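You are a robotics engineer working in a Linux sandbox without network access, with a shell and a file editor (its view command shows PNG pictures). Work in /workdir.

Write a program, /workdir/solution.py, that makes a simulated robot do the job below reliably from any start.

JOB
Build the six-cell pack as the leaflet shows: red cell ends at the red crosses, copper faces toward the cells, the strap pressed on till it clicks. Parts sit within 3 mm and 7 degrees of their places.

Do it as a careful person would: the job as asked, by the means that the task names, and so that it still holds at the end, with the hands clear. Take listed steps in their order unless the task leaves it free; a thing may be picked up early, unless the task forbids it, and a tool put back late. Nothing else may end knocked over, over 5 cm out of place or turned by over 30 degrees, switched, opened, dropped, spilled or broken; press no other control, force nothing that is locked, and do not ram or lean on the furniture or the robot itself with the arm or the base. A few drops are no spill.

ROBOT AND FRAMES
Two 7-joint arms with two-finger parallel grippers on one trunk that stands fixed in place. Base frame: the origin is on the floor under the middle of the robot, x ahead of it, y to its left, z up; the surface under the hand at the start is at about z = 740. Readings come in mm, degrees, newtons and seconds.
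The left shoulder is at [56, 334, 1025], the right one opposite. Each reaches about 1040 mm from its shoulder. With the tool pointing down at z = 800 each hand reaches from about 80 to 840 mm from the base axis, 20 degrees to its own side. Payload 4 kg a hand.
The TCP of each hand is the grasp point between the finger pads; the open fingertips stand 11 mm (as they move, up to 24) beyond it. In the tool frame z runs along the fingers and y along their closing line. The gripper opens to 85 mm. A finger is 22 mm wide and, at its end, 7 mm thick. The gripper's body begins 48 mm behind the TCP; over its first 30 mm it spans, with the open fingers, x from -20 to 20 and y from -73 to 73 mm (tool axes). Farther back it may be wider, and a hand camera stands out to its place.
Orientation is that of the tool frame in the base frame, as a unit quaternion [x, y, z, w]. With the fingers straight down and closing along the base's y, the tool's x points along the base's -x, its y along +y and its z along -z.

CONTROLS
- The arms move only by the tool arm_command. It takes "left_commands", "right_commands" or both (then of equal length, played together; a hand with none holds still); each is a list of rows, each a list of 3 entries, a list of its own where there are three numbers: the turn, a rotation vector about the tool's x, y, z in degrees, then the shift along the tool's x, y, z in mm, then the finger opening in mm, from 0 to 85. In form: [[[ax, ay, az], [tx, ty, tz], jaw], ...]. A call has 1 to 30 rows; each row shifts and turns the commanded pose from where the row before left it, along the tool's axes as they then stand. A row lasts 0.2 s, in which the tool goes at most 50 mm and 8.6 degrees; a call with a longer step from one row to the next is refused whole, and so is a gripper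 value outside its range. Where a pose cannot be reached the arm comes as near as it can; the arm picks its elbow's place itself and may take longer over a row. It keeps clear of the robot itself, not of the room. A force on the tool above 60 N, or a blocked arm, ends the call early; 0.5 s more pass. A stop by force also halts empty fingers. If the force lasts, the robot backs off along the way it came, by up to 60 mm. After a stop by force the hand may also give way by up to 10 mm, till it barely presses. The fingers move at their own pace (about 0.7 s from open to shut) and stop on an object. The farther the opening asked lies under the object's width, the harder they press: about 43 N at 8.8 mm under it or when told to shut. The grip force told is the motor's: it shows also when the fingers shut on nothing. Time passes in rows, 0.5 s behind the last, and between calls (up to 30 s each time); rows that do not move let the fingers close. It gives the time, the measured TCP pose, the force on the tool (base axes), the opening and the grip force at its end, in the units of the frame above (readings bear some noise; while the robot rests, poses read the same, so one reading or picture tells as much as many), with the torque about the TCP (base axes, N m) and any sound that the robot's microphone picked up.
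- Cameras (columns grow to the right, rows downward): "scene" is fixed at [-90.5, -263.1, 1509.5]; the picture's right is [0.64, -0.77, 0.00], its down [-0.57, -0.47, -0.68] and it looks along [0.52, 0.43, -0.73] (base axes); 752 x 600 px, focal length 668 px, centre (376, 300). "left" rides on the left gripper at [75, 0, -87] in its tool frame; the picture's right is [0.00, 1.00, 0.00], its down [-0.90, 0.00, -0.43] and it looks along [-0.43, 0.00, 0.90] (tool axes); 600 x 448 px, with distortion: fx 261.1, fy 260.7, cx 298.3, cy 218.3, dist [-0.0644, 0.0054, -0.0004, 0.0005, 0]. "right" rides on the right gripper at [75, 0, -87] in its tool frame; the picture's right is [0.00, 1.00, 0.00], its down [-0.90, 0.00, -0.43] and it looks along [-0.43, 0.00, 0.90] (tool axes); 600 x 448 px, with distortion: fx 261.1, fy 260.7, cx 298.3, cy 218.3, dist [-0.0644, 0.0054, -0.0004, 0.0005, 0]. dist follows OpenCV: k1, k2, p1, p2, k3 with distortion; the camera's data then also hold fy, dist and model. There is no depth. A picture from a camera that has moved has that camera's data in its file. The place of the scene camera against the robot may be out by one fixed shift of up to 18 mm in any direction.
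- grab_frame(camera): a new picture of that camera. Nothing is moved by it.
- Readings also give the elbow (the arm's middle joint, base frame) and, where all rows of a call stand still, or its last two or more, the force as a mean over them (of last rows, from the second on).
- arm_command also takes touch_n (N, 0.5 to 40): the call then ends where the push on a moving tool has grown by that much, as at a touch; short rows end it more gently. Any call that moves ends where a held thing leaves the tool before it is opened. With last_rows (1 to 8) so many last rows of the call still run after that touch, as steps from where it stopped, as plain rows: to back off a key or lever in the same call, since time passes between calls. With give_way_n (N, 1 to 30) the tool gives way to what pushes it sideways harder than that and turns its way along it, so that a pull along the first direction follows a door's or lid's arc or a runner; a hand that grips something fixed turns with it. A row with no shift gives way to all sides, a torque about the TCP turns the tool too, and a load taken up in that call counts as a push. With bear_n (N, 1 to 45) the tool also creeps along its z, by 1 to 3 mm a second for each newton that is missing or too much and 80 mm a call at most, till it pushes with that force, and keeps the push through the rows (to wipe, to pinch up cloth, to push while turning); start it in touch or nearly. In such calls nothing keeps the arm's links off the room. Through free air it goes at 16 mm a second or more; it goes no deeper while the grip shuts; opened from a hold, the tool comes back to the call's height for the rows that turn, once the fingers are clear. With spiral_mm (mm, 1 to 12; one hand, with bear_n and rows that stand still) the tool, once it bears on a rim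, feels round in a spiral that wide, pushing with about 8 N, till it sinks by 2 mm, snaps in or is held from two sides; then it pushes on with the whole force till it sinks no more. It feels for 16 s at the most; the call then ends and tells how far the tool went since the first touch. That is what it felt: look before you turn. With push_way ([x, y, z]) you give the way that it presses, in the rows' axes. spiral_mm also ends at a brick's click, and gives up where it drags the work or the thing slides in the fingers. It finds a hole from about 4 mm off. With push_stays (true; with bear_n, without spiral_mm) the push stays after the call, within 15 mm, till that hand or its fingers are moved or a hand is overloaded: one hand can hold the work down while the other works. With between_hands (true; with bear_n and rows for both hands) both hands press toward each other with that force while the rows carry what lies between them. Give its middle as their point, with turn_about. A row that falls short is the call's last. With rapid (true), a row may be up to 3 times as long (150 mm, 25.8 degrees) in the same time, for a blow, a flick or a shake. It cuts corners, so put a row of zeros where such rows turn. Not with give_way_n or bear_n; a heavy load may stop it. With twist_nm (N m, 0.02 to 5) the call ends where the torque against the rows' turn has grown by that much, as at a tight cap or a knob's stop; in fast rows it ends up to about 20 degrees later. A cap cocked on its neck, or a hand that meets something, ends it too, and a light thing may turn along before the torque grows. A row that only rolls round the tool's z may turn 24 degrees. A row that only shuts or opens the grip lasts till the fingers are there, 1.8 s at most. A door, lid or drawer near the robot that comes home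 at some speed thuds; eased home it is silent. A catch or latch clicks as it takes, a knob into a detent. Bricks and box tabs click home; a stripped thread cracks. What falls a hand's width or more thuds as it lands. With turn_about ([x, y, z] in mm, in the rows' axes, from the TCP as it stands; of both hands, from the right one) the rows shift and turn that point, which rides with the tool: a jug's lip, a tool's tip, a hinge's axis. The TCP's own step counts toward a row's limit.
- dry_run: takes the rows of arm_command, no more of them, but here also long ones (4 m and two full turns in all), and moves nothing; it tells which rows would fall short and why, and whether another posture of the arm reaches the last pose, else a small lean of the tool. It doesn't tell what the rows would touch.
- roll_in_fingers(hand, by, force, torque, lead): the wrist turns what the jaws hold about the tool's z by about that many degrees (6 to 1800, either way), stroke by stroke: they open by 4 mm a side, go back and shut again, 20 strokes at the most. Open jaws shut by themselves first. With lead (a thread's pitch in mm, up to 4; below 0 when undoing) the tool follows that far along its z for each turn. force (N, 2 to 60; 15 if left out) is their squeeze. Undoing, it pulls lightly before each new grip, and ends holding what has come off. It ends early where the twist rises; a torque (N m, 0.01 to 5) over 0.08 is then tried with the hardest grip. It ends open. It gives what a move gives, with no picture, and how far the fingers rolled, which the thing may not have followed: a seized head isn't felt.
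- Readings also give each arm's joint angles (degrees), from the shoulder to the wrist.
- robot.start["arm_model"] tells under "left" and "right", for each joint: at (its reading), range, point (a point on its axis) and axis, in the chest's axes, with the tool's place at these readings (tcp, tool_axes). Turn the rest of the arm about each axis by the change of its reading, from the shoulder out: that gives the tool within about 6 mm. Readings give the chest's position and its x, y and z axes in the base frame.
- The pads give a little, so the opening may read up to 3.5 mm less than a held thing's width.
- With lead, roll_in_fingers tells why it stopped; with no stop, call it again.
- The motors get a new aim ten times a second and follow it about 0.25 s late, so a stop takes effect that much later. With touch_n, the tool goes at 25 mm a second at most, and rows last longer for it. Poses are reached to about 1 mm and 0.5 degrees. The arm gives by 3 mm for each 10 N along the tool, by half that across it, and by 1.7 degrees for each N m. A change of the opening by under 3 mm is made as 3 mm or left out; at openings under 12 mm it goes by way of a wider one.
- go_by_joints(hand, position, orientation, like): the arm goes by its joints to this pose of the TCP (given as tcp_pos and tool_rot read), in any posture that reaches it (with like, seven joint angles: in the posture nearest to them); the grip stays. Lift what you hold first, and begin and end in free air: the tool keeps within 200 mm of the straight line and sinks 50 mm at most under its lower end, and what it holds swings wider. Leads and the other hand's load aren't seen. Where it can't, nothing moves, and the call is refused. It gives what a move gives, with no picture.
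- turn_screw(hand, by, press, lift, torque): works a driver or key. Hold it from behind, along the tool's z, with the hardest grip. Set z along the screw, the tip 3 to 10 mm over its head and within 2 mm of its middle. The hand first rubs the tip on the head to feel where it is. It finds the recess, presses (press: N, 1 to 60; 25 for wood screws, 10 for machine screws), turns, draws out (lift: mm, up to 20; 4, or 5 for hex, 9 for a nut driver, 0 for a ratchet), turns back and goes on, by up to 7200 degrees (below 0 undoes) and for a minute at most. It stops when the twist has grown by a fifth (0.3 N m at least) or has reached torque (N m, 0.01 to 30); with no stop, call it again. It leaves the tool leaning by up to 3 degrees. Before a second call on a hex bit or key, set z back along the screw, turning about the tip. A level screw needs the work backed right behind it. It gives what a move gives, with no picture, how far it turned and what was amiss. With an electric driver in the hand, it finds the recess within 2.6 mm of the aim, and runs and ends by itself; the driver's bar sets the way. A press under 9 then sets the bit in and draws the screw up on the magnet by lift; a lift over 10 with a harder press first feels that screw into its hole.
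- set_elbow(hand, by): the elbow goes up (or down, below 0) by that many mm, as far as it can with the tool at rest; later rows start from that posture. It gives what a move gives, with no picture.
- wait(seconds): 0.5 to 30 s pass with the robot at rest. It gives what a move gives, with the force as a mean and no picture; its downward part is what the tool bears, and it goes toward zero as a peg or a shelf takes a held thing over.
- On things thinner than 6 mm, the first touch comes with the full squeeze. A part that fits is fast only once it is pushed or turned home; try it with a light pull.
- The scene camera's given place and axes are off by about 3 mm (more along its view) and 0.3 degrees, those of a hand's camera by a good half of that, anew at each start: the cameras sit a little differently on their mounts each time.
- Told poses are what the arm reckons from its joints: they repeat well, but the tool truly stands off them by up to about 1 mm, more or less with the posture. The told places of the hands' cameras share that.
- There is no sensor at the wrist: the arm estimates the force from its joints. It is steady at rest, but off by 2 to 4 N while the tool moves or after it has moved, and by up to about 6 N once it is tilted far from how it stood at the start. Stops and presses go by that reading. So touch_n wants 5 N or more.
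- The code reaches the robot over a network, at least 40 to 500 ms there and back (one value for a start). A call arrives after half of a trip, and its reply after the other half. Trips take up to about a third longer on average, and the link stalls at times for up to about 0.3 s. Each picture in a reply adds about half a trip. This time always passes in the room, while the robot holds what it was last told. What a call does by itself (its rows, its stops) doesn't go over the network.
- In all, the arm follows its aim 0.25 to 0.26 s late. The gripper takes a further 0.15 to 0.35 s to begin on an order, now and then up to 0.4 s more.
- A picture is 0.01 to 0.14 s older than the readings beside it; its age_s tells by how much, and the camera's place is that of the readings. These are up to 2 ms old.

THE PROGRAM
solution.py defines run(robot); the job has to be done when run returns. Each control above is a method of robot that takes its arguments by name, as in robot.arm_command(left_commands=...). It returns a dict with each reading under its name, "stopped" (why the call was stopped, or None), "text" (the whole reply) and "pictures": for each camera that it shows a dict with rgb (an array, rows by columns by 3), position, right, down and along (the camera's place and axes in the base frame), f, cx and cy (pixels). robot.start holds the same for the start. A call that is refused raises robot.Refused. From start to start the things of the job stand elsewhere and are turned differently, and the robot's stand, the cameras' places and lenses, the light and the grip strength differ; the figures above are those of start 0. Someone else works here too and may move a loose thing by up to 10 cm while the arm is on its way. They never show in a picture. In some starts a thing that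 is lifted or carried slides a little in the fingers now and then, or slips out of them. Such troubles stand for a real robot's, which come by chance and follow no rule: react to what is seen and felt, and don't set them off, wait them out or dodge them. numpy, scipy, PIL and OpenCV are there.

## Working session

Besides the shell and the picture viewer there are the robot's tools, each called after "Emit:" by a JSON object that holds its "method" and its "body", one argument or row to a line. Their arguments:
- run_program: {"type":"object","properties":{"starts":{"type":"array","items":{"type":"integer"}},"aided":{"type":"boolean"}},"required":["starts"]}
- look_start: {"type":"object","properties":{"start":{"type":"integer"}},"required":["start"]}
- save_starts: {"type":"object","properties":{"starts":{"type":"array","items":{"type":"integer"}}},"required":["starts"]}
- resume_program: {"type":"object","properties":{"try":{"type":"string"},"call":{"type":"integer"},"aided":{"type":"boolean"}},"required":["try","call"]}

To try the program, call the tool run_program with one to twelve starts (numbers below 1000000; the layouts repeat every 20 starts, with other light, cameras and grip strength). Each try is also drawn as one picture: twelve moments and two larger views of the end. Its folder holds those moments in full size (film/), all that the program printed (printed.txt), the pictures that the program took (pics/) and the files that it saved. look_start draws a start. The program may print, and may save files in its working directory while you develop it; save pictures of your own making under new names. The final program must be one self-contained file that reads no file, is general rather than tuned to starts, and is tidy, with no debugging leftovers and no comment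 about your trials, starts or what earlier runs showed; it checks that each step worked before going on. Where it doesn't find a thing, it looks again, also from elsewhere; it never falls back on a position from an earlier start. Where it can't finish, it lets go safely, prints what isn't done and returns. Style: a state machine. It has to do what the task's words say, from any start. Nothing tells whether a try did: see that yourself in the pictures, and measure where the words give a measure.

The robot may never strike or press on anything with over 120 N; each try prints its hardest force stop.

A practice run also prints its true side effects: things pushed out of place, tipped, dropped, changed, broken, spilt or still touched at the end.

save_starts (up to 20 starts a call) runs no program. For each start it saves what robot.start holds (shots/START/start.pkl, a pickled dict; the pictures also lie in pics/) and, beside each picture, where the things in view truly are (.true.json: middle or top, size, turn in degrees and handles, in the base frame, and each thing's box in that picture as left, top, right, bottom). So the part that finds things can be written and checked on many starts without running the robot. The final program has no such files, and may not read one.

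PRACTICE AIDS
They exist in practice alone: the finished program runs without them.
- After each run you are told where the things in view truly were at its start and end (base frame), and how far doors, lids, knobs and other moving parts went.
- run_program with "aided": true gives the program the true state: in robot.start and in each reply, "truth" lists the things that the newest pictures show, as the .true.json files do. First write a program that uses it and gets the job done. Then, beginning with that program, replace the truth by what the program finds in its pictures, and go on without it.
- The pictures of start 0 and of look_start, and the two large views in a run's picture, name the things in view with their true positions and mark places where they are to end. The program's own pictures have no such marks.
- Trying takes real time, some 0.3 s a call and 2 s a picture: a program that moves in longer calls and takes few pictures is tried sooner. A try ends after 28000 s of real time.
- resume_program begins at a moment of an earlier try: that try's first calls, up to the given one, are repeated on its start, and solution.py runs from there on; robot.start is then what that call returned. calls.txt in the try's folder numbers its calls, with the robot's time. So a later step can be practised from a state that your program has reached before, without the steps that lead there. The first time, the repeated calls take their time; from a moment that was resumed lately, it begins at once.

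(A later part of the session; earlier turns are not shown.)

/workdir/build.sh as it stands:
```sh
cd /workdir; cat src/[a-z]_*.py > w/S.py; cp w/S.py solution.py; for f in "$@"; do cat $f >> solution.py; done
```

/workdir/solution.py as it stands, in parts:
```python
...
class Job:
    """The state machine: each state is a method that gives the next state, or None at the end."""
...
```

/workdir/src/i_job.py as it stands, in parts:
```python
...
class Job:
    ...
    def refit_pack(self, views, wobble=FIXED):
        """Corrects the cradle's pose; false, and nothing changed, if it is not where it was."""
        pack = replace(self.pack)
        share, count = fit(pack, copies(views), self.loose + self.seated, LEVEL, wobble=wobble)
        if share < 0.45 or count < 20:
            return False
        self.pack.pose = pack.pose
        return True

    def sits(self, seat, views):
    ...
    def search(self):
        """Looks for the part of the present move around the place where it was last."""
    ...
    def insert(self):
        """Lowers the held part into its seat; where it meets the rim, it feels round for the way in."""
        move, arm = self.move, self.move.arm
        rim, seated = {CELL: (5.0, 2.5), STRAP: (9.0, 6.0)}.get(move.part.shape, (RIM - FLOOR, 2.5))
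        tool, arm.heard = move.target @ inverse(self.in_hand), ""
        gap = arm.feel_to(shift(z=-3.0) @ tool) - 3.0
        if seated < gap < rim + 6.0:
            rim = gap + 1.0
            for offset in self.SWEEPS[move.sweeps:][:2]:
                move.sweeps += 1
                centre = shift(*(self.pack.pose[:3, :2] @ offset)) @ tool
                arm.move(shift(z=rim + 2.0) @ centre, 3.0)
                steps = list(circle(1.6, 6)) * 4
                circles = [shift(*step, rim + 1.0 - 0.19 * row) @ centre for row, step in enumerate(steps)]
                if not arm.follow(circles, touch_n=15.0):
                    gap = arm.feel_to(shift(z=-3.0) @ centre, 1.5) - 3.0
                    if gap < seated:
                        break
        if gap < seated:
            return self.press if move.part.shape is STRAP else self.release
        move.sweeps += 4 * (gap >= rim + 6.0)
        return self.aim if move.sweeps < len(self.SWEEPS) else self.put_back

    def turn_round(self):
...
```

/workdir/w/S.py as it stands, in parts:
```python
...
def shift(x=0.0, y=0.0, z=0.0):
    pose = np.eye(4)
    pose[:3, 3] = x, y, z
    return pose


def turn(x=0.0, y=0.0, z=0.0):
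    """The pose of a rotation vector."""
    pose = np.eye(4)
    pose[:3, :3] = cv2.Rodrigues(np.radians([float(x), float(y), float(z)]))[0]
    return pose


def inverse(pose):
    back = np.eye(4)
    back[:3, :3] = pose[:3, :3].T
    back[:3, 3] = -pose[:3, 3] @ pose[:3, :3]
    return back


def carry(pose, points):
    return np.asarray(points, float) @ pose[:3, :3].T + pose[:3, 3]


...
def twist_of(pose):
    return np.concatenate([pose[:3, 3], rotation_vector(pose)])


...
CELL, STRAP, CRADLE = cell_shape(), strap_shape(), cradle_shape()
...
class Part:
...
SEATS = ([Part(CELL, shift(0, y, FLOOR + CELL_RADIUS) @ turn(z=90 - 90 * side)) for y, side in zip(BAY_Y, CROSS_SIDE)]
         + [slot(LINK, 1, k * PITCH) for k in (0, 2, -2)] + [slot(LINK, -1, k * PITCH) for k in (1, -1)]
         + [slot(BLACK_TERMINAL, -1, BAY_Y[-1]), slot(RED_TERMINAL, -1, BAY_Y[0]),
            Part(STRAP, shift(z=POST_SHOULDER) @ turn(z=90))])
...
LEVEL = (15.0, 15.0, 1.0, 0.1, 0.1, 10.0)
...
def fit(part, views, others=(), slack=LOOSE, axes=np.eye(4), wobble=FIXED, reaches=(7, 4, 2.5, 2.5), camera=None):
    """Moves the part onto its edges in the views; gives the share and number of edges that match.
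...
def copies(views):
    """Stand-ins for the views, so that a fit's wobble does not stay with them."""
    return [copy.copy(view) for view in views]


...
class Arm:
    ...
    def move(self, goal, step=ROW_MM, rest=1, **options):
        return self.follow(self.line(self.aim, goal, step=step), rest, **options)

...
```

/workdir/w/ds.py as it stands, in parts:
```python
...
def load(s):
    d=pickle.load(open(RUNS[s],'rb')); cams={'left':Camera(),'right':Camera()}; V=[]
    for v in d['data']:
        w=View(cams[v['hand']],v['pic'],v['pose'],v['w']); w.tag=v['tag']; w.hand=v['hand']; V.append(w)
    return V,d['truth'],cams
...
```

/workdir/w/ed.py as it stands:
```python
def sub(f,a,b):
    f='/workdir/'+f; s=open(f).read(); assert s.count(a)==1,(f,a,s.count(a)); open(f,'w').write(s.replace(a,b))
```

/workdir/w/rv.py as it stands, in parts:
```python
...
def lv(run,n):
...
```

```bash
cd /workdir/w; python - <<'E'
from ed import sub
sub('src/i_job.py','''        """Corrects the cradle's pose; false, and nothing changed, if it is not where it was."""
        pack = replace(self.pack)
        share, count = fit(pack, copies(views), self.loose + self.seated, LEVEL, wobble=wobble)
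        if share < 0.45 or count < 20:
            return False
        self.pack.pose = pack.pose
        return True
''','''        """Corrects the cradle's pose; false, and nothing changed, if it is not near where it was.

        Its bays are much alike, so a poor match is tried again from places along its length.
        """
        best = None
        for along in (0, 9, -9, 18, -18, 27, -27):
            pack = Part(CRADLE, self.pack.pose @ shift(y=along))
            seated = [Part(seat.shape, pack.pose @ seat.pose) for seat in self.filled]
            share, count = fit(pack, copies(views), self.loose + seated, LEVEL, wobble=wobble)
            if count >= 20 and share > (best[0] + 0.1 if best else 0.45) and (share > 0.7 or not along):
                best = (share, pack)
            if best and best[0] > 0.75:
                break
        if best:
            self.pack.pose = best[1].pose
        return best is not None
''')
E
cd ..; bash build.sh; cat > w/t24.py <<'E'
"""refit_pack with belief shifts, on logged aim/verify views"""
import sys,random
from rv import *
from multiprocessing import Pool
class J(Job):
    def __init__(self): pass
def one(a):
    run,n=a
    v=lv(run,n)
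    if v.d['state'] not in('aim','verify'): return []
    j=J(); j.filled=list(v.filled); j.loose=list(v.loose)
    if v.d['state']=='verify':
        near=min(j.loose,key=lambda p:np.linalg.norm(p.centre-v.part.centre)); j.loose.remove(near)
        j.filled.append(min((s for s in SEATS if s.shape is v.part.shape),key=lambda s:np.linalg.norm(carry(v.d['pack'],s.centre)-v.part.centre)))
    else:
        near=min(j.loose,key=lambda p:np.linalg.norm(p.centre-v.part.centre)); near.pose=v.held.pose
    p=Part(CRADLE,v.d['pack']); j.pack=p
    s0,_=fit(p,copies([v]),j.loose+j.seated,LEVEL); P=p.pose
    out=[]
    rng=np.random.default_rng(n)
    for k in range(3):
        d=np.zeros(3) if k==0 else np.r_[rng.uniform(-6,6),rng.uniform(-30,30),rng.uniform(-3,3)] if k==1 else np.r_[rng.uniform(-25,25),rng.uniform(-80,80),rng.uniform(-8,8)]
        j.pack=Part(CRADLE,(v.d['pack'] if k==0 else P)@shift(d[0],d[1])@turn(z=d[2]))
        ok=j.refit_pack([v]); e=twist_of(inverse(P)@j.pack.pose)
        s=fit(Part(CRADLE,j.pack.pose),copies([v]),j.loose+j.seated,LEVEL)[0] if ok else 0
        out.append((run,n,v.d['state'],v.part.shape.name,k,s0,ok,np.linalg.norm(e[:2]),s,d.round().tolist(),e[[0,1,5]].round().tolist()))
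    return out
if __name__=='__main__':
    A=[(d.split('/')[-1],int(f[-7:-4])) for d in sorted(glob.glob('/workdir/runs/02[24]_*')) for f in sorted(glob.glob(d+'/v*.pkl'))]
    A=[a for a in A if pickle.load(open('/workdir/runs/%s/v%03d.pkl'%a,'rb'))['state'] in('aim','verify')]
    with Pool(2) as P: R=sum(P.map(one,A,8),[])
    pickle.dump(R,open('/workdir/w/t24.pkl','wb'))
    for k in range(3):
        r=[x for x in R if x[4]==k]
        print(k,len(r),'right',sum(x[6] and x[7]<1.5 for x in r),'refused',sum(not x[6] for x in r),'wrong',sum(x[6] and x[7]>=1.5 for x in r))
        for x in [x for x in r if x[6] and x[7]>=1.5][:25]: print('  ',*x[:4],'s0 %.2f s %.2f'%(x[5],x[8]),*x[9:])
E
cd w; time python t24.py
```

```text
0 438 right 438 refused 0 wrong 0
1 438 right 424 refused 8 wrong 6
   022_start73 49 aim cell s0 1.00 s 0.97 [-2.0, 6.0, -1.0] [-0.0, 6.0, 0.0]
   022_start79 49 aim cell s0 0.99 s 0.85 [-2.0, 6.0, -1.0] [-0.0, -14.0, 0.0]
   024_start122 49 aim cell s0 1.00 s 0.91 [-2.0, 6.0, -1.0] [-0.0, -12.0, -0.0]
   024_start123 49 aim cell s0 1.00 s 0.84 [-2.0, 6.0, -1.0] [-0.0, -21.0, 0.0]
   024_start129 49 aim cell s0 1.00 s 0.97 [-2.0, 6.0, -1.0] [-0.0, 6.0, 0.0]
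   024_start130 49 aim cell s0 0.99 s 0.84 [-2.0, 6.0, -1.0] [-0.0, -21.0, 0.0]
2 438 right 117 refused 306 wrong 15
   022_start60 29 aim cell s0 1.00 s 0.71 [-12.0, -59.0, -8.0] [-0.0, -54.0, -0.0]
   022_start68 42 aim cell s0 0.98 s 0.73 [10.0, -65.0, 8.0] [-0.0, -54.0, 0.0]
   022_start73 29 aim cell s0 1.00 s 0.71 [-12.0, -59.0, -8.0] [-0.0, -54.0, -0.0]
   022_start74 29 aim cell s0 1.00 s 0.71 [-12.0, -59.0, -8.0] [0.0, -54.0, -0.0]
   022_start76 29 aim cell s0 1.00 s 0.72 [-12.0, -59.0, -8.0] [-0.0, -54.0, -0.0]
   022_start77 29 aim cell s0 1.00 s 0.70 [-12.0, -59.0, -8.0] [-0.0, -54.0, -0.0]
   022_start77 66 verify link s0 0.89 s 0.88 [6.0, -4.0, 6.0] [3.0, 1.0, 2.0]
   022_start79 29 aim cell s0 1.00 s 0.71 [-12.0, -59.0, -8.0] [0.0, -54.0, 0.0]
   024_start122 29 aim cell s0 1.00 s 0.71 [-12.0, -59.0, -8.0] [-0.0, -54.0, -0.0]
   024_start123 29 aim cell s0 1.00 s 0.71 [-12.0, -59.0, -8.0] [-0.0, -54.0, -0.0]
   024_start124 29 aim cell s0 1.00 s 0.72 [-12.0, -59.0, -8.0] [-0.0, -54.0, -0.0]
   024_start129 29 aim cell s0 1.00 s 0.71 [-12.0, -59.0, -8.0] [-0.0, -54.0, -0.0]
   024_start130 29 aim cell s0 1.00 s 0.71 [-12.0, -59.0, -8.0] [-0.0, -54.0, -0.0]
   024_start132 29 aim cell s0 1.00 s 0.71 [-12.0, -59.0, -8.0] [-0.0, -54.0, -0.0]
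   024_start132 42 aim cell s0 0.97 s 0.73 [10.0, -65.0, 8.0] [-0.0, -54.0, -0.0]
real	6m35.030s
user	12m54.082s
sys	0m3.411s
```

```bash
cd /workdir/w; python - <<'E'
from ed import sub
sub('src/i_job.py','STRAP: (9.0, 6.0)','STRAP: (9.0, 5.0)')
sub('src/i_job.py','''        return self.aim if move.sweeps < len(self.SWEEPS) else self.put_back
''','''        if move.sweeps < len(self.SWEEPS):
            return self.aim
        print(f"the {move.part.shape.name} does not go in")
        self.surveyed = False
        return self.put_back
''')
E
cd ..; bash build.sh; python w/lint.py; python - <<'E'
import glob,re
out=[]
for f in sorted(glob.glob('/workdir/runs/0[12]*_*/log.txt')):
    L=open(f).read().split('\n')
    for i,l in enumerate(L):
        if 'STATE press' in l:
            m=re.search(r'feel off \[\s*(\S+)\s+(\S+)\s+(\S+?)\s*\]',L[i-1])
            if m: out.append((float(m.group(3)),f.split('/')[3]))
print(sorted(out)[:3],sorted(out)[-8:],len(out))
E
```

```text
undefined {}
attr? {}
unused []
long [] lines 2025
[(5.6, '013_start6'), (5.8, '025_start144'), (5.9, '022_start66')] [(6.8, '017_start50'), (6.8, '022_start77'), (6.8, '024_start120'), (6.9, '014_start29'), (7.1, '013_start0'), (7.1, '024_start132'), (7.41, '010_start1'), (8.4, '026_start151')] 34
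```

Emit:
{"method": "run_program", "body": {
  "starts": [160,162,163,164,166,169,170,171],
  "aided": false
}}

```text
start 160: the program ran to its end; ended at 1079 s after 698 calls; force stops 0; side effects: none; picture: runs/027_start160/film.png
truly, at the start (base frame, mm): green cell middle [420.0, 109.0, 759.0], turned -90.0 degrees; green cell middle [420.0, 63.0, 759.0], turned -90.0 degrees; green cell middle [420.0, 17.0, 759.0], turned -90.0 degrees; green cell middle [419.0, -29.0, 759.0], turned -90.0 degrees; green cell middle [419.0, -75.0, 759.0], turned -90.0 degrees; green cell middle [419.0, -118.0, 759.0], turned -90.0 degrees; cell link middle [292.0, 211.0, 758.0], turned -134.0 degrees; cell link middle [504.0, 136.0, 745.0], turned 37.0 degrees; cell link middle [280.0, 93.0, 758.0], turned 68.0 degrees; cell link middle [649.0, 251.0, 758.0], turned 158.0 degrees; cell link middle [267.0, -73.0, 758.0], turned 144.0 degrees; red terminal middle [274.0, -199.0, 759.0], turned 94.0 degrees; black terminal middle [235.0, 105.0, 759.0], turned 70.0 degrees; cell strap middle [340.0, 0.0, 749.0], turned -81.0 degrees; tall blue damper stay middle [550.0, 291.0, 774.0], turned -90.0 degrees; short red damper stay middle [550.0, 347.0, 767.0], turned -90.0 degrees
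truly, at the end (base frame, mm): green cell middle [515.0, 28.0, 756.0], turned -90.0 degrees; green cell middle [515.0, 55.0, 756.0], turned 90.0 degrees; green cell middle [514.0, 1.0, 756.0], turned 90.0 degrees; green cell middle [515.0, -25.0, 756.0], turned -90.0 degrees; green cell middle [515.0, -52.0, 756.0], turned 90.0 degrees; green cell middle [515.0, -78.0, 756.0], turned -90.0 degrees; cell link middle [542.0, -65.0, 763.0], turned 90.0 degrees; cell link middle [487.0, -39.0, 763.0], turned -90.0 degrees; cell link middle [487.0, 15.0, 763.0], turned -90.0 degrees; cell link middle [542.0, -12.0, 763.0], turned 90.0 degrees; cell link middle [542.0, 42.0, 763.0], turned 90.0 degrees; red terminal middle [487.0, 55.0, 764.0], turned -90.0 degrees; black terminal middle [487.0, -79.0, 764.0], turned -90.0 degrees; cell strap middle [514.0, -12.0, 778.0], turned -90.0 degrees; white lamp lens middle [428.0, -546.0, 746.0], turned -90.0 degrees; white lamp lens middle [358.0, -551.0, 746.0], turned -90.0 degrees
1 of 14: cell seated
2 of 14: cell seated
3 of 14: cell seated
4 of 14: cell seated
5 of 14: cell seated
6 of 14: cell seated
7 of 14: link seated
8 of 14: link seated
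9 of 14: link seated
10 of 14: link seated
grasp: the fingers missed the link
11 of 14: link seated
12 of 14: black terminal seated
13 of 14: red terminal seated
14 of 14: strap seated
the pack is built

start 162: the program ran to its end; ended at 1366 s after 842 calls; force stops 0; side effects: none; picture: runs/027_start162/film.png
truly, at the start (base frame, mm): green cell middle [401.0, 92.0, 759.0], turned -92.0 degrees; green cell middle [399.0, 46.0, 759.0], turned -92.0 degrees; green cell middle [398.0, 0.0, 759.0], turned -92.0 degrees; green cell middle [396.0, -45.0, 759.0], turned -92.0 degrees; green cell middle [395.0, -91.0, 759.0], turned -92.0 degrees; green cell middle [393.0, -134.0, 759.0], turned -92.0 degrees; cell link middle [293.0, 175.0, 758.0], turned -9.0 degrees; cell link middle [479.0, 135.0, 758.0], turned -175.0 degrees; cell link middle [369.0, 208.0, 758.0], turned -82.0 degrees; cell link middle [569.0, 123.0, 745.0], turned -145.0 degrees; cell link middle [488.0, -277.0, 758.0], turned -33.0 degrees; red terminal middle [575.0, -38.0, 759.0], turned 31.0 degrees; black terminal middle [251.0, -6.0, 759.0], turned -38.0 degrees; cell strap middle [326.0, -22.0, 749.0], turned 94.0 degrees; aerial tube middle [486.0, 289.0, 797.0], turned -90.0 degrees; body post middle [438.0, 289.0, 778.0], turned -90.0 degrees
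truly, at the end (base frame, mm): green cell middle [519.0, 56.0, 756.0], turned 91.0 degrees; green cell middle [519.0, 29.0, 756.0], turned -89.0 degrees; green cell middle [519.0, 2.0, 756.0], turned 91.0 degrees; green cell middle [520.0, -24.0, 756.0], turned -89.0 degrees; green cell middle [520.0, -52.0, 756.0], turned 91.0 degrees; green cell middle [521.0, -77.0, 756.0], turned -89.0 degrees; cell link middle [492.0, 15.0, 763.0], turned -89.0 degrees; cell link middle [547.0, 43.0, 763.0], turned 91.0 degrees; cell link middle [549.0, -64.0, 763.0], turned 91.0 degrees; cell link middle [493.0, -38.0, 763.0], turned -89.0 degrees; cell link middle [547.0, -10.0, 763.0], turned 91.0 degrees; red terminal middle [491.0, 56.0, 764.0], turned -89.0 degrees; black terminal middle [493.0, -79.0, 764.0], turned -90.0 degrees; cell strap middle [520.0, -11.0, 778.0], turned 91.0 degrees; white lamp lens middle [428.0, -546.0, 746.0], turned -90.0 degrees; white lamp lens middle [358.0, -551.0, 746.0], turned -90.0 degrees
1 of 14: cell seated
2 of 14: cell seated
3 of 14: cell seated
4 of 14: cell seated
5 of 14: cell seated
6 of 14: cell seated
7 of 14: link seated
8 of 14: link seated
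9 of 14: link seated
10 of 14: link seated
11 of 14: link seated
12 of 14: black terminal seated
13 of 14: red terminal seated
grasp: the fingers missed the strap
14 of 14: strap seated
the pack is built

start 163: the program ran to its end; ended at 1044 s after 702 calls; force stops 0; side effects: none; picture: runs/027_start163/film.png
truly, at the start (base frame, mm): green cell middle [421.0, -7.0, 759.0], turned -88.0 degrees; green cell middle [422.0, -53.0, 759.0], turned -88.0 degrees; green cell middle [424.0, -99.0, 759.0], turned -88.0 degrees; green cell middle [425.0, -145.0, 759.0], turned -88.0 degrees; green cell middle [427.0, -191.0, 759.0], turned -88.0 degrees; green cell middle [428.0, -233.0, 759.0], turned -88.0 degrees; cell link middle [377.0, 121.0, 766.0], turned -78.0 degrees; cell link middle [469.0, 43.0, 758.0], turned -178.0 degrees; cell link middle [483.0, 91.0, 766.0], turned -92.0 degrees; cell link middle [590.0, 77.0, 745.0], turned -101.0 degrees; cell link middle [601.0, -203.0, 758.0], turned 117.0 degrees; red terminal middle [305.0, 49.0, 759.0], turned -157.0 degrees; black terminal middle [351.0, -18.0, 759.0], turned 65.0 degrees; cell strap middle [290.0, -117.0, 749.0], turned 90.0 degrees; short red damper stay middle [550.0, 247.0, 767.0], turned -90.0 degrees; tall blue damper stay middle [550.0, 191.0, 774.0], turned -90.0 degrees
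truly, at the end (base frame, mm): green cell middle [514.0, -73.0, 756.0], turned -89.0 degrees; green cell middle [513.0, -46.0, 756.0], turned 90.0 degrees; green cell middle [514.0, -100.0, 756.0], turned 92.0 degrees; green cell middle [514.0, -126.0, 756.0], turned -89.0 degrees; green cell middle [514.0, -153.0, 756.0], turned 91.0 degrees; green cell middle [515.0, -179.0, 756.0], turned -90.0 degrees; cell link middle [542.0, -113.0, 763.0], turned 90.0 degrees; cell link middle [542.0, -166.0, 763.0], turned 91.0 degrees; cell link middle [541.0, -59.0, 763.0], turned 91.0 degrees; cell link middle [487.0, -140.0, 763.0], turned -89.0 degrees; cell link middle [486.0, -86.0, 763.0], turned -89.0 degrees; red terminal middle [486.0, -46.0, 764.0], turned -89.0 degrees; black terminal middle [487.0, -180.0, 764.0], turned -90.0 degrees; cell strap middle [514.0, -113.0, 778.0], turned 91.0 degrees; yellow lamp lens middle [428.0, -574.0, 746.0], turned -90.0 degrees; yellow lamp lens middle [358.0, -579.0, 746.0], turned -90.0 degrees
grasp: the part left the fingers
1 of 14: cell seated
2 of 14: cell seated
3 of 14: cell seated
4 of 14: cell seated
5 of 14: cell seated
6 of 14: cell seated
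7 of 14: link seated
8 of 14: link seated
9 of 14: link seated
10 of 14: link seated
11 of 14: link seated
12 of 14: black terminal seated
13 of 14: red terminal seated
examine: the left hand fell short
grasp: the fingers missed the strap
14 of 14: strap seated
the pack is built

start 164: the program ran to its end; ended at 1093 s after 672 calls; force stops 0; side effects: none; picture: runs/027_start164/film.png
truly, at the start (base frame, mm): green cell middle [412.0, 156.0, 759.0], turned -91.0 degrees; green cell middle [411.0, 110.0, 759.0], turned -91.0 degrees; green cell middle [411.0, 64.0, 759.0], turned -91.0 degrees; green cell middle [410.0, 18.0, 759.0], turned -91.0 degrees; green cell middle [409.0, -28.0, 759.0], turned -91.0 degrees; green cell middle [408.0, -70.0, 759.0], turned -91.0 degrees; cell link middle [327.0, 264.0, 766.0], turned -144.0 degrees; cell link middle [424.0, 272.0, 766.0], turned 176.0 degrees; cell link middle [488.0, 167.0, 758.0], turned 175.0 degrees; cell link middle [555.0, 244.0, 758.0], turned -20.0 degrees; cell link middle [519.0, -239.0, 758.0], turned 165.0 degrees; red terminal middle [374.0, -236.0, 759.0], turned 45.0 degrees; black terminal middle [282.0, -137.0, 759.0], turned 175.0 degrees; cell strap middle [290.0, 30.0, 749.0], turned -102.0 degrees; tall blue damper stay middle [550.0, 341.0, 774.0], turned -90.0 degrees; aerial tube middle [486.0, 339.0, 797.0], turned -90.0 degrees
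truly, at the end (base frame, mm): green cell middle [512.0, 27.0, 756.0], turned -90.0 degrees; green cell middle [512.0, 80.0, 756.0], turned -90.0 degrees; green cell middle [513.0, 107.0, 756.0], turned 90.0 degrees; green cell middle [512.0, 53.0, 756.0], turned 90.0 degrees; green cell middle [512.0, 0.0, 756.0], turned 90.0 degrees; green cell middle [406.0, -70.0, 760.0], turned -94.0 degrees; cell link middle [327.0, 264.0, 766.0], turned -144.0 degrees; cell link middle [424.0, 272.0, 766.0], turned 176.0 degrees; cell link middle [488.0, 167.0, 758.0], turned 175.0 degrees; cell link middle [555.0, 244.0, 758.0], turned -20.0 degrees; cell link middle [519.0, -239.0, 758.0], turned 165.0 degrees; red terminal middle [374.0, -236.0, 759.0], turned 45.0 degrees; black terminal middle [282.0, -137.0, 759.0], turned 175.0 degrees; cell strap middle [290.0, 30.0, 749.0], turned -102.0 degrees; white lamp lens middle [428.0, -496.0, 746.0], turned -90.0 degrees; pack strap middle [338.0, 553.0, 749.0], turned -90.0 degrees
1 of 14: cell seated
2 of 14: cell seated
3 of 14: cell seated
4 of 14: cell seated
grasp: the part left the fingers
the cell is not seen in its seat
the cradle is not where it was
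the cradle was not found
the cradle was not found
the cradle was not found
the cradle was not found
the cradle was not found
the cradle was not found
not done: cell, cell, link, link, link, link, link, black terminal, red terminal, strap

start 166: the program ran to its end; ended at 931 s after 652 calls; force stops 0; side effects: none; picture: runs/027_start166/film.png
truly, at the start (base frame, mm): green cell middle [529.0, 151.0, 759.0], turned -91.0 degrees; green cell middle [528.0, 105.0, 759.0], turned -91.0 degrees; green cell middle [528.0, 59.0, 759.0], turned -91.0 degrees; green cell middle [527.0, 13.0, 759.0], turned -91.0 degrees; green cell middle [527.0, -33.0, 759.0], turned -91.0 degrees; green cell middle [526.0, -76.0, 759.0], turned -91.0 degrees; cell link middle [446.0, 182.0, 758.0], turned 119.0 degrees; cell link middle [401.0, 68.0, 758.0], turned 72.0 degrees; cell link middle [358.0, 198.0, 758.0], turned -73.0 degrees; cell link middle [588.0, 213.0, 747.0], turned 129.0 degrees; cell link middle [391.0, -45.0, 758.0], turned 66.0 degrees; red terminal middle [669.0, -226.0, 759.0], turned -126.0 degrees; black terminal middle [656.0, -197.0, 745.0], turned -57.0 degrees; cell strap middle [460.0, 31.0, 749.0], turned -96.0 degrees; terminal board middle [547.0, -187.0, 746.0], turned -94.0 degrees; cell board middle [528.0, 37.0, 746.0], turned -91.0 degrees
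truly, at the end (base frame, mm): green cell middle [617.0, 81.0, 756.0], turned -90.0 degrees; green cell middle [617.0, 107.0, 756.0], turned 90.0 degrees; green cell middle [617.0, 54.0, 756.0], turned 90.0 degrees; green cell middle [616.0, 0.0, 756.0], turned 90.0 degrees; green cell middle [617.0, -26.0, 756.0], turned -90.0 degrees; green cell middle [617.0, 28.0, 756.0], turned -90.0 degrees; cell link middle [644.0, 41.0, 763.0], turned 90.0 degrees; cell link middle [645.0, 94.0, 763.0], turned 90.0 degrees; cell link middle [589.0, 67.0, 763.0], turned -90.0 degrees; cell link middle [589.0, 13.0, 763.0], turned -90.0 degrees; cell link middle [644.0, -13.0, 763.0], turned 90.0 degrees; red terminal middle [589.0, 108.0, 764.0], turned -90.0 degrees; black terminal middle [589.0, -27.0, 764.0], turned -90.0 degrees; cell strap middle [617.0, 41.0, 778.0], turned -90.0 degrees; pack strap middle [438.0, 553.0, 749.0], turned -90.0 degrees; buffer brace middle [378.0, 575.0, 748.0], turned 0.0 degrees
1 of 14: cell seated
2 of 14: cell seated
3 of 14: cell seated
4 of 14: cell seated
5 of 14: cell seated
6 of 14: cell seated
7 of 14: link seated
8 of 14: link seated
9 of 14: link seated
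10 of 14: link seated
11 of 14: link seated
12 of 14: black terminal seated
13 of 14: red terminal seated
14 of 14: strap seated
the pack is built

start 169: the program ran to its end; ended at 1103 s after 673 calls; force stops 0; side effects: none; picture: runs/027_start169/film.png
truly, at the start (base frame, mm): green cell middle [383.0, 105.0, 759.0], turned -88.0 degrees; green cell middle [385.0, 59.0, 759.0], turned -88.0 degrees; green cell middle [386.0, 13.0, 759.0], turned -88.0 degrees; green cell middle [388.0, -33.0, 759.0], turned -88.0 degrees; green cell middle [390.0, -79.0, 759.0], turned -88.0 degrees; green cell middle [391.0, -122.0, 759.0], turned -88.0 degrees; cell link middle [286.0, 139.0, 758.0], turned 109.0 degrees; cell link middle [435.0, 207.0, 766.0], turned 96.0 degrees; cell link middle [263.0, 64.0, 758.0], turned -22.0 degrees; cell link middle [672.0, 257.0, 758.0], turned 77.0 degrees; cell link middle [310.0, -231.0, 758.0], turned 46.0 degrees; red terminal middle [373.0, -190.0, 759.0], turned 15.0 degrees; black terminal middle [564.0, -219.0, 759.0], turned 110.0 degrees; cell strap middle [325.0, -10.0, 749.0], turned -90.0 degrees; tall blue damper stay middle [550.0, 291.0, 774.0], turned -90.0 degrees; aerial tube middle [486.0, 289.0, 797.0], turned -90.0 degrees
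truly, at the end (base frame, mm): green cell middle [522.0, 3.0, 756.0], turned 90.0 degrees; green cell middle [521.0, 56.0, 756.0], turned 91.0 degrees; green cell middle [522.0, 30.0, 756.0], turned -89.0 degrees; green cell middle [522.0, -24.0, 756.0], turned -89.0 degrees; green cell middle [523.0, -51.0, 756.0], turned 92.0 degrees; green cell middle [524.0, -77.0, 756.0], turned -89.0 degrees; cell link middle [551.0, -64.0, 763.0], turned 92.0 degrees; cell link middle [549.0, 43.0, 763.0], turned 91.0 degrees; cell link middle [550.0, -10.0, 763.0], turned 91.0 degrees; cell link middle [495.0, -38.0, 763.0], turned -89.0 degrees; cell link middle [494.0, 16.0, 763.0], turned -89.0 degrees; red terminal middle [493.0, 56.0, 764.0], turned -89.0 degrees; black terminal middle [496.0, -78.0, 764.0], turned -89.0 degrees; cell strap middle [522.0, -11.0, 778.0], turned -89.0 degrees; white lamp lens middle [428.0, -546.0, 746.0], turned -90.0 degrees; white lamp lens middle [358.0, -551.0, 746.0], turned -90.0 degrees
1 of 14: cell seated
2 of 14: cell seated
3 of 14: cell seated
4 of 14: cell seated
5 of 14: cell seated
6 of 14: cell seated
7 of 14: link seated
8 of 14: link seated
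9 of 14: link seated
10 of 14: link seated
aim: the part left the fingers
11 of 14: link seated
12 of 14: black terminal seated
13 of 14: red terminal seated
14 of 14: strap seated
the pack is built

start 170: the program ran to its end; ended at 1144 s after 713 calls; force stops 0; side effects: none; picture: runs/027_start170/film.png
truly, at the start (base frame, mm): green cell middle [442.0, 50.0, 759.0], turned -92.0 degrees; green cell middle [441.0, 4.0, 759.0], turned -92.0 degrees; green cell middle [439.0, -42.0, 759.0], turned -92.0 degrees; green cell middle [437.0, -88.0, 759.0], turned -92.0 degrees; green cell middle [435.0, -134.0, 759.0], turned -92.0 degrees; green cell middle [433.0, -176.0, 759.0], turned -92.0 degrees; cell link middle [297.0, -197.0, 758.0], turned 179.0 degrees; cell link middle [313.0, -60.0, 758.0], turned -106.0 degrees; cell link middle [453.0, 156.0, 766.0], turned -169.0 degrees; cell link middle [572.0, 176.0, 747.0], turned -54.0 degrees; cell link middle [326.0, -237.0, 758.0], turned -31.0 degrees; red terminal middle [489.0, -327.0, 759.0], turned 109.0 degrees; black terminal middle [561.0, -193.0, 759.0], turned 115.0 degrees; cell strap middle [368.0, -35.0, 749.0], turned -89.0 degrees; aerial tube middle [536.0, 239.0, 797.0], turned -90.0 degrees; tall blue damper stay middle [600.0, 241.0, 774.0], turned -90.0 degrees
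truly, at the end (base frame, mm): green cell middle [566.0, -47.0, 756.0], turned 90.0 degrees; green cell middle [566.0, 6.0, 756.0], turned 90.0 degrees; green cell middle [566.0, -20.0, 756.0], turned -90.0 degrees; green cell middle [566.0, -74.0, 756.0], turned -90.0 degrees; green cell middle [567.0, -101.0, 756.0], turned 91.0 degrees; green cell middle [567.0, -128.0, 756.0], turned -90.0 degrees; cell link middle [594.0, -7.0, 763.0], turned 90.0 degrees; cell link middle [594.0, -60.0, 763.0], turned 90.0 degrees; cell link middle [539.0, -34.0, 763.0], turned -90.0 degrees; cell link middle [539.0, -88.0, 763.0], turned -90.0 degrees; cell link middle [594.0, -114.0, 763.0], turned 90.0 degrees; red terminal middle [539.0, 6.0, 764.0], turned -90.0 degrees; black terminal middle [539.0, -128.0, 764.0], turned -90.0 degrees; cell strap middle [566.0, -61.0, 778.0], turned -90.0 degrees; yellow lamp lens middle [408.0, -529.0, 746.0], turned -90.0 degrees; white lamp lens middle [408.0, -601.0, 746.0], turned -90.0 degrees
1 of 14: cell seated
2 of 14: cell seated
3 of 14: cell seated
4 of 14: cell seated
5 of 14: cell seated
6 of 14: cell seated
7 of 14: link seated
aim: the part left the fingers
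8 of 14: link seated
9 of 14: link seated
10 of 14: link seated
11 of 14: link seated
12 of 14: black terminal seated
13 of 14: red terminal seated
14 of 14: strap seated
the pack is built

start 171: the program ran to its end; ended at 777 s after 565 calls; force stops 0; side effects: none; picture: runs/027_start171/film.png
truly, at the start (base frame, mm): green cell middle [393.0, 56.0, 759.0], turned -84.0 degrees; green cell middle [398.0, 11.0, 759.0], turned -84.0 degrees; green cell middle [403.0, -35.0, 759.0], turned -84.0 degrees; green cell middle [408.0, -81.0, 759.0], turned -84.0 degrees; green cell middle [413.0, -126.0, 759.0], turned -84.0 degrees; green cell middle [418.0, -168.0, 759.0], turned -84.0 degrees; cell link middle [377.0, 110.0, 764.0], turned -24.0 degrees; cell link middle [439.0, 151.0, 766.0], turned 9.0 degrees; cell link middle [323.0, 140.0, 758.0], turned -64.0 degrees; cell link middle [661.0, 202.0, 758.0], turned 91.0 degrees; cell link middle [544.0, -352.0, 758.0], turned -107.0 degrees; red terminal middle [305.0, -302.0, 759.0], turned -8.0 degrees; black terminal middle [278.0, 23.0, 759.0], turned 49.0 degrees; cell strap middle [308.0, -132.0, 749.0], turned -96.0 degrees; aerial tube middle [486.0, 239.0, 797.0], turned -90.0 degrees; tall blue damper stay middle [550.0, 241.0, 774.0], turned -90.0 degrees
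truly, at the end (base frame, mm): green cell middle [516.0, -23.0, 756.0], turned -89.0 degrees; green cell middle [516.0, 3.0, 756.0], turned 91.0 degrees; green cell middle [517.0, -51.0, 756.0], turned 92.0 degrees; green cell middle [517.0, -77.0, 756.0], turned -89.0 degrees; green cell middle [518.0, -104.0, 756.0], turned 92.0 degrees; green cell middle [519.0, -130.0, 756.0], turned -89.0 degrees; cell link middle [489.0, -38.0, 763.0], turned -89.0 degrees; cell link middle [544.0, -10.0, 763.0], turned 91.0 degrees; cell link middle [546.0, -117.0, 763.0], turned 91.0 degrees; cell link middle [490.0, -91.0, 763.0], turned -89.0 degrees; cell link middle [545.0, -64.0, 763.0], turned 91.0 degrees; red terminal middle [488.0, 2.0, 764.0], turned -89.0 degrees; black terminal middle [491.0, -132.0, 764.0], turned -90.0 degrees; cell strap middle [517.0, -64.0, 778.0], turned -89.0 degrees; white lamp lens middle [428.0, -596.0, 746.0], turned -90.0 degrees; yellow lamp lens middle [428.0, -524.0, 746.0], turned -90.0 degrees
1 of 14: cell seated
2 of 14: cell seated
3 of 14: cell seated
4 of 14: cell seated
5 of 14: cell seated
6 of 14: cell seated
7 of 14: link seated
8 of 14: link seated
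9 of 14: link seated
10 of 14: link seated
11 of 14: link seated
12 of 14: black terminal seated
13 of 14: red terminal seated
14 of 14: strap seated
the pack is built
```

View /workdir/runs/027_start164/film.png

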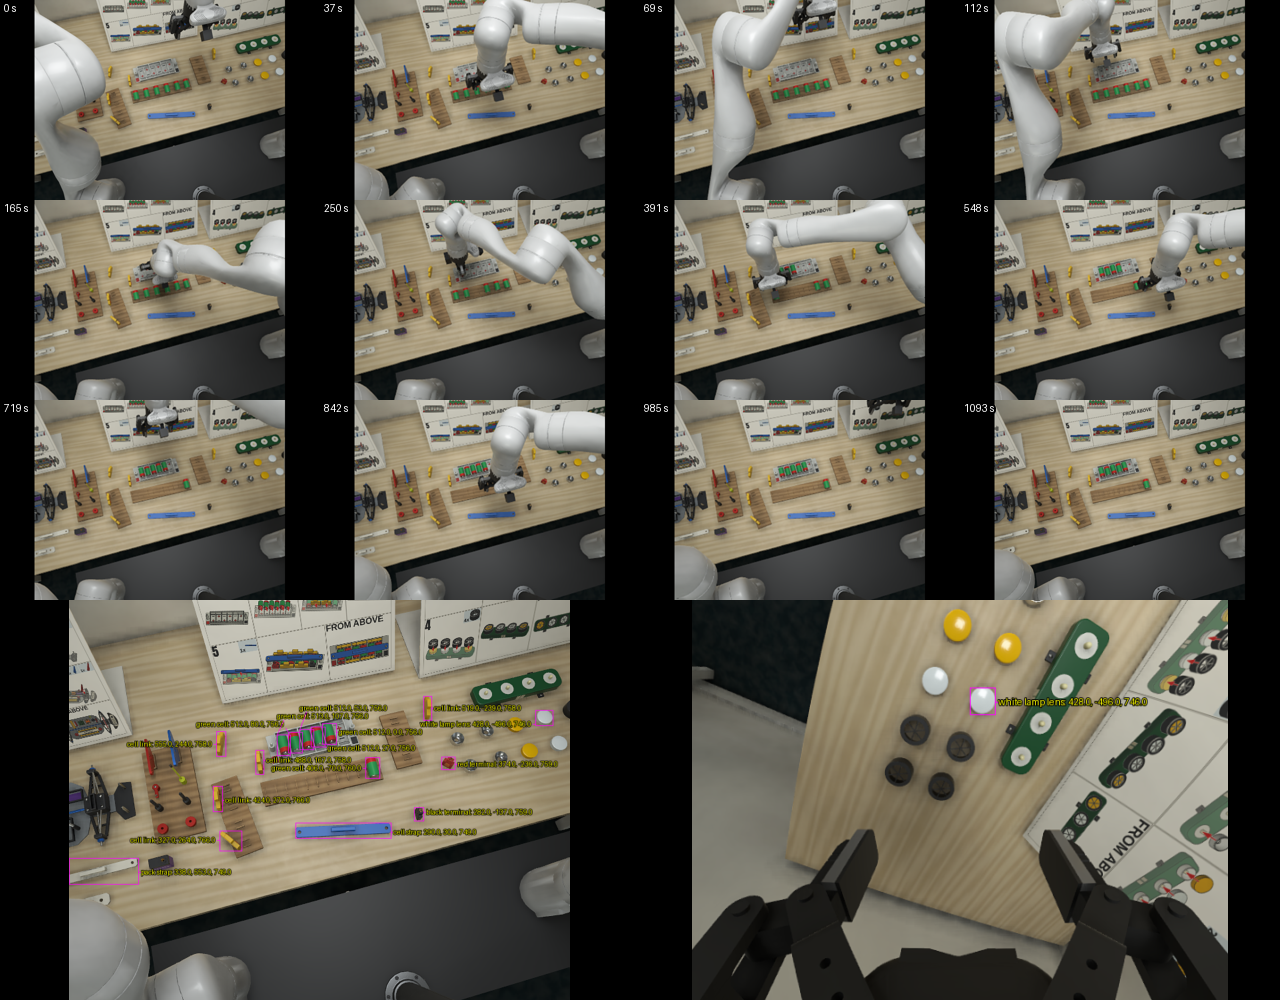

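```bash
cd /workdir/runs/027_start164; ls; ls pics | wc -l; ls pics | grep png | tr '\n' ' ' | cut -c1-1800; echo; grep -n "grab_frame" calls.txt | sed -n 38,62p | cut -c1-100; cat pics/$(ls pics | grep json | sed -n 50p) | head -c 700
```

```text
calls.txt
film
film.png
pics
printed.txt
solution.py
272
000_left.png 000_right.png 000_scene.png 009_right.png 014_right.png 019_right.png 024_right.png 029_right.png 034_right.png 039_right.png 046_left.png 051_left.png 056_left.png 061_left.png 066_left.png 071_left.png 076_left.png 081_left.png 086_left.png 091_left.png 096_left.png 102_left.png 107_left.png 114_right.png 119_right.png 124_right.png 131_right.png 136_right.png 140_right.png 145_right.png 149_right.png 164_right.png 175_right.png 179_right.png 184_right.png 196_right.png 207_right.png 211_right.png 216_right.png 229_right.png 239_right.png 244_right.png 249_right.png 264_right.png 277_right.png 281_right.png 295_right.png 306_right.png 311_right.png 315_right.png 330_right.png 334_right.png 338_right.png 343_right.png 347_right.png 360_right.png 371_right.png 375_right.png 390_right.png 400_right.png 406_right.png 410_right.png 414_right.png 419_right.png 423_right.png 427_right.png 431_right.png 435_right.png 439_right.png 444_right.png 448_right.png 452_right.png 456_right.png 463_left.png 467_left.png 471_left.png 476_left.png 480_left.png 484_left.png 488_left.png 492_left.png 496_left.png 500_left.png 505_left.png 509_left.png 513_left.png 517_left.png 523_right.png 527_right.png 531_right.png 535_right.png 540_right.png 544_right.png 548_right.png 552_right.png 556_right.png 560_right.png 564_right.png 568_right.png 573_right.png 577_right.png 583_left.png 587_left.png 591_left.png 595_left.png 599_left.png 603_left.png 607_left.png 612_left.png 616_left.png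 620_left.png 624_left.png 628_left.png 632_left.png 636_left.png 642_right.png 646_right.png 651_right.png 655_right.png 659_right.png 663_right.png 667_right.png 671_right.png 675_right.png 679_right.png 683_right.png 688_right.png 692_right.png 696_right.png 702_left.png 706_left.png 710_left.p

202:202 370.7 s grab_frame
207:207 387.0 s grab_frame
211:211 391.6 s grab_frame
225:225 420.0 s grab_frame
237:237 445.3 s grab_frame
241:241 450.1 s grab_frame
254:254 471.2 s grab_frame
264:264 491.0 s grab_frame
269:269 503.2 s grab_frame
273:273 507.8 s grab_frame
287:287 532.0 s grab_frame
291:291 537.1 s grab_frame
295:295 541.7 s grab_frame
299:299 556.9 s grab_frame
303:303 562.4 s grab_frame
315:315 581.4 s grab_frame
326:326 601.2 s grab_frame
330:330 605.9 s grab_frame
344:344 633.3 s grab_frame
353:353 651.9 s grab_frame
359:359 667.6 s grab_frame
363:363 672.8 s grab_frame
367:367 678.5 s grab_frame
371:371 686.4 s grab_frame
375:375 691.8 s grab_frame
{"position": [352.5, -68.5, 928.2], "right": [0.0303, 0.9995, 0.0043], "down": [0.92, -0.0296, 0.3909], "along": [0.3908, -0.0078, -0.9205], "f": 261.1, "cx": 298.3, "cy": 218.3, "fy": 260.7, "dist": [-0.0644, 0.0054, -0.0004, 0.0005, 0], "model": "radial", "age_s": 0.039}
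```

```bash
cd /workdir/runs/027_start164/pics; python - <<'E'
import cv2,numpy as np
ims=[]
for n in '371 375 390 400 406 410 414 419 423 427 431 435'.split():
    im=cv2.imread(n+'_right.png'); im=cv2.resize(im,None,fx=.7,fy=.7,interpolation=cv2.INTER_AREA); cv2.putText(im,n,(5,20),0,.6,(255,255,255),2); ims.append(im)
cv2.imwrite('/workdir/m.png',np.vstack([np.hstack(ims[i:i+4]) for i in (0,4,8)]))
E
```

```text
(no output)
```

View /workdir/m.png

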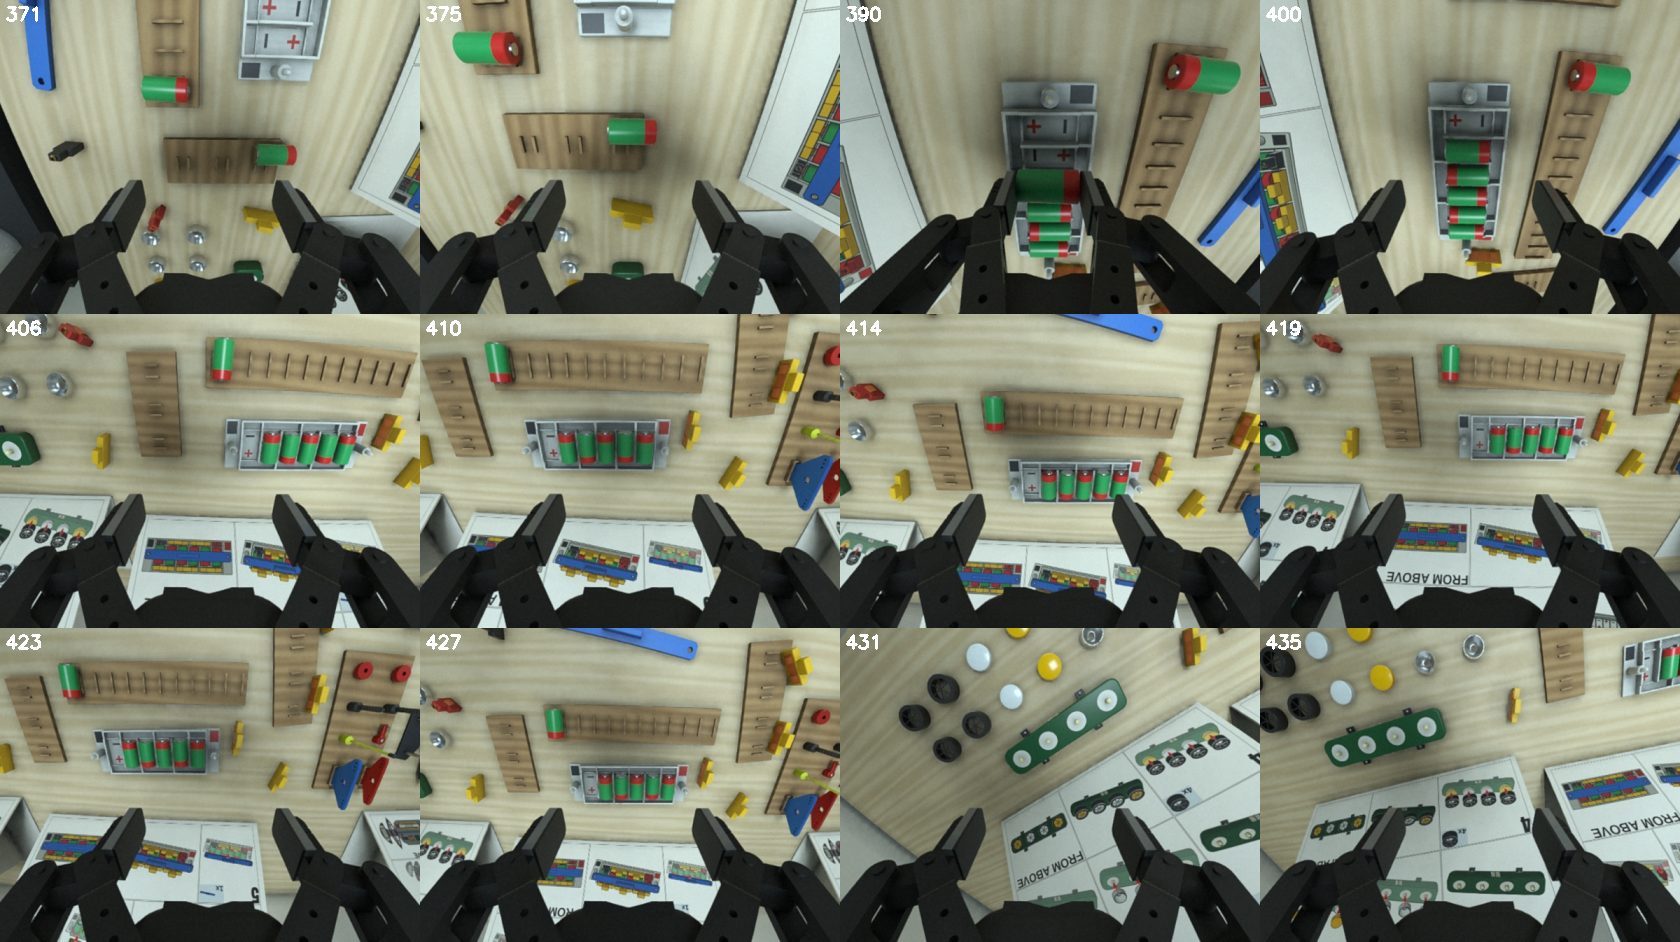

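```bash
cd /workdir; cp solution.py w/solution_run027.py; rm -rf w/src_run027; cp -r src w/src_run027; cat > w/x5.py <<'E'

_fc = Job.find_cradle
def _fc2(self):
    if self.surveys >= 2 and self.filled:
        _fc(self); return None
    return _fc(self)
_fc2.__name__ = 'find_cradle'
Job.find_cradle = _fc2
E
bash build.sh w/dev.py w/x5.py
```

```text
(no output)
```

Emit:
{"method": "run_program", "body": {
  "starts": [164],
  "aided": true
}}

```text
start 164: the program ran to its end; ended at 716 s after 403 calls; force stops 0; side effects: none; picture: runs/028_start164/film.png
truly, at the start (base frame, mm): green cell middle [412.0, 156.0, 759.0], turned -91.0 degrees; green cell middle [411.0, 110.0, 759.0], turned -91.0 degrees; green cell middle [411.0, 64.0, 759.0], turned -91.0 degrees; green cell middle [410.0, 18.0, 759.0], turned -91.0 degrees; green cell middle [409.0, -28.0, 759.0], turned -91.0 degrees; green cell middle [408.0, -70.0, 759.0], turned -91.0 degrees; cell link middle [327.0, 264.0, 766.0], turned -144.0 degrees; cell link middle [424.0, 272.0, 766.0], turned 176.0 degrees; cell link middle [488.0, 167.0, 758.0], turned 175.0 degrees; cell link middle [555.0, 244.0, 758.0], turned -20.0 degrees; cell link middle [519.0, -239.0, 758.0], turned 165.0 degrees; red terminal middle [374.0, -236.0, 759.0], turned 45.0 degrees; black terminal middle [282.0, -137.0, 759.0], turned 175.0 degrees; cell strap middle [290.0, 30.0, 749.0], turned -102.0 degrees; tall blue damper stay middle [550.0, 341.0, 774.0], turned -90.0 degrees; aerial tube middle [486.0, 339.0, 797.0], turned -90.0 degrees
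truly, at the end (base frame, mm): green cell middle [512.0, 27.0, 756.0], turned -90.0 degrees; green cell middle [512.0, 81.0, 756.0], turned -90.0 degrees; green cell middle [513.0, 108.0, 756.0], turned 90.0 degrees; green cell middle [512.0, 54.0, 756.0], turned 90.0 degrees; green cell middle [409.0, -27.0, 759.0], turned -91.0 degrees; green cell middle [512.0, 1.0, 756.0], turned 90.0 degrees; cell link middle [327.0, 264.0, 766.0], turned -144.0 degrees; cell link middle [424.0, 272.0, 766.0], turned 176.0 degrees; cell link middle [488.0, 167.0, 758.0], turned 175.0 degrees; cell link middle [555.0, 244.0, 758.0], turned -20.0 degrees; cell link middle [519.0, -239.0, 758.0], turned 165.0 degrees; red terminal middle [374.0, -236.0, 759.0], turned 45.0 degrees; black terminal middle [282.0, -137.0, 759.0], turned 175.0 degrees; cell strap middle [290.0, 30.0, 749.0], turned -102.0 degrees; body post middle [438.0, 399.0, 778.0], turned -90.0 degrees; strap thumb nut middle [390.0, 399.0, 754.0], turned -90.0 degrees
1 of 14: cell seated
2 of 14: cell seated
3 of 14: cell seated
4 of 14: cell seated
the cell is not seen in its seat
the cradle is not where it was
the cradle was not found
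the cradle was not found
not done: cell, cell, link, link, link, link, link, black terminal, red terminal, strap
[ 715.0 c70] end pictures 72 troubles 0 steps 52
```

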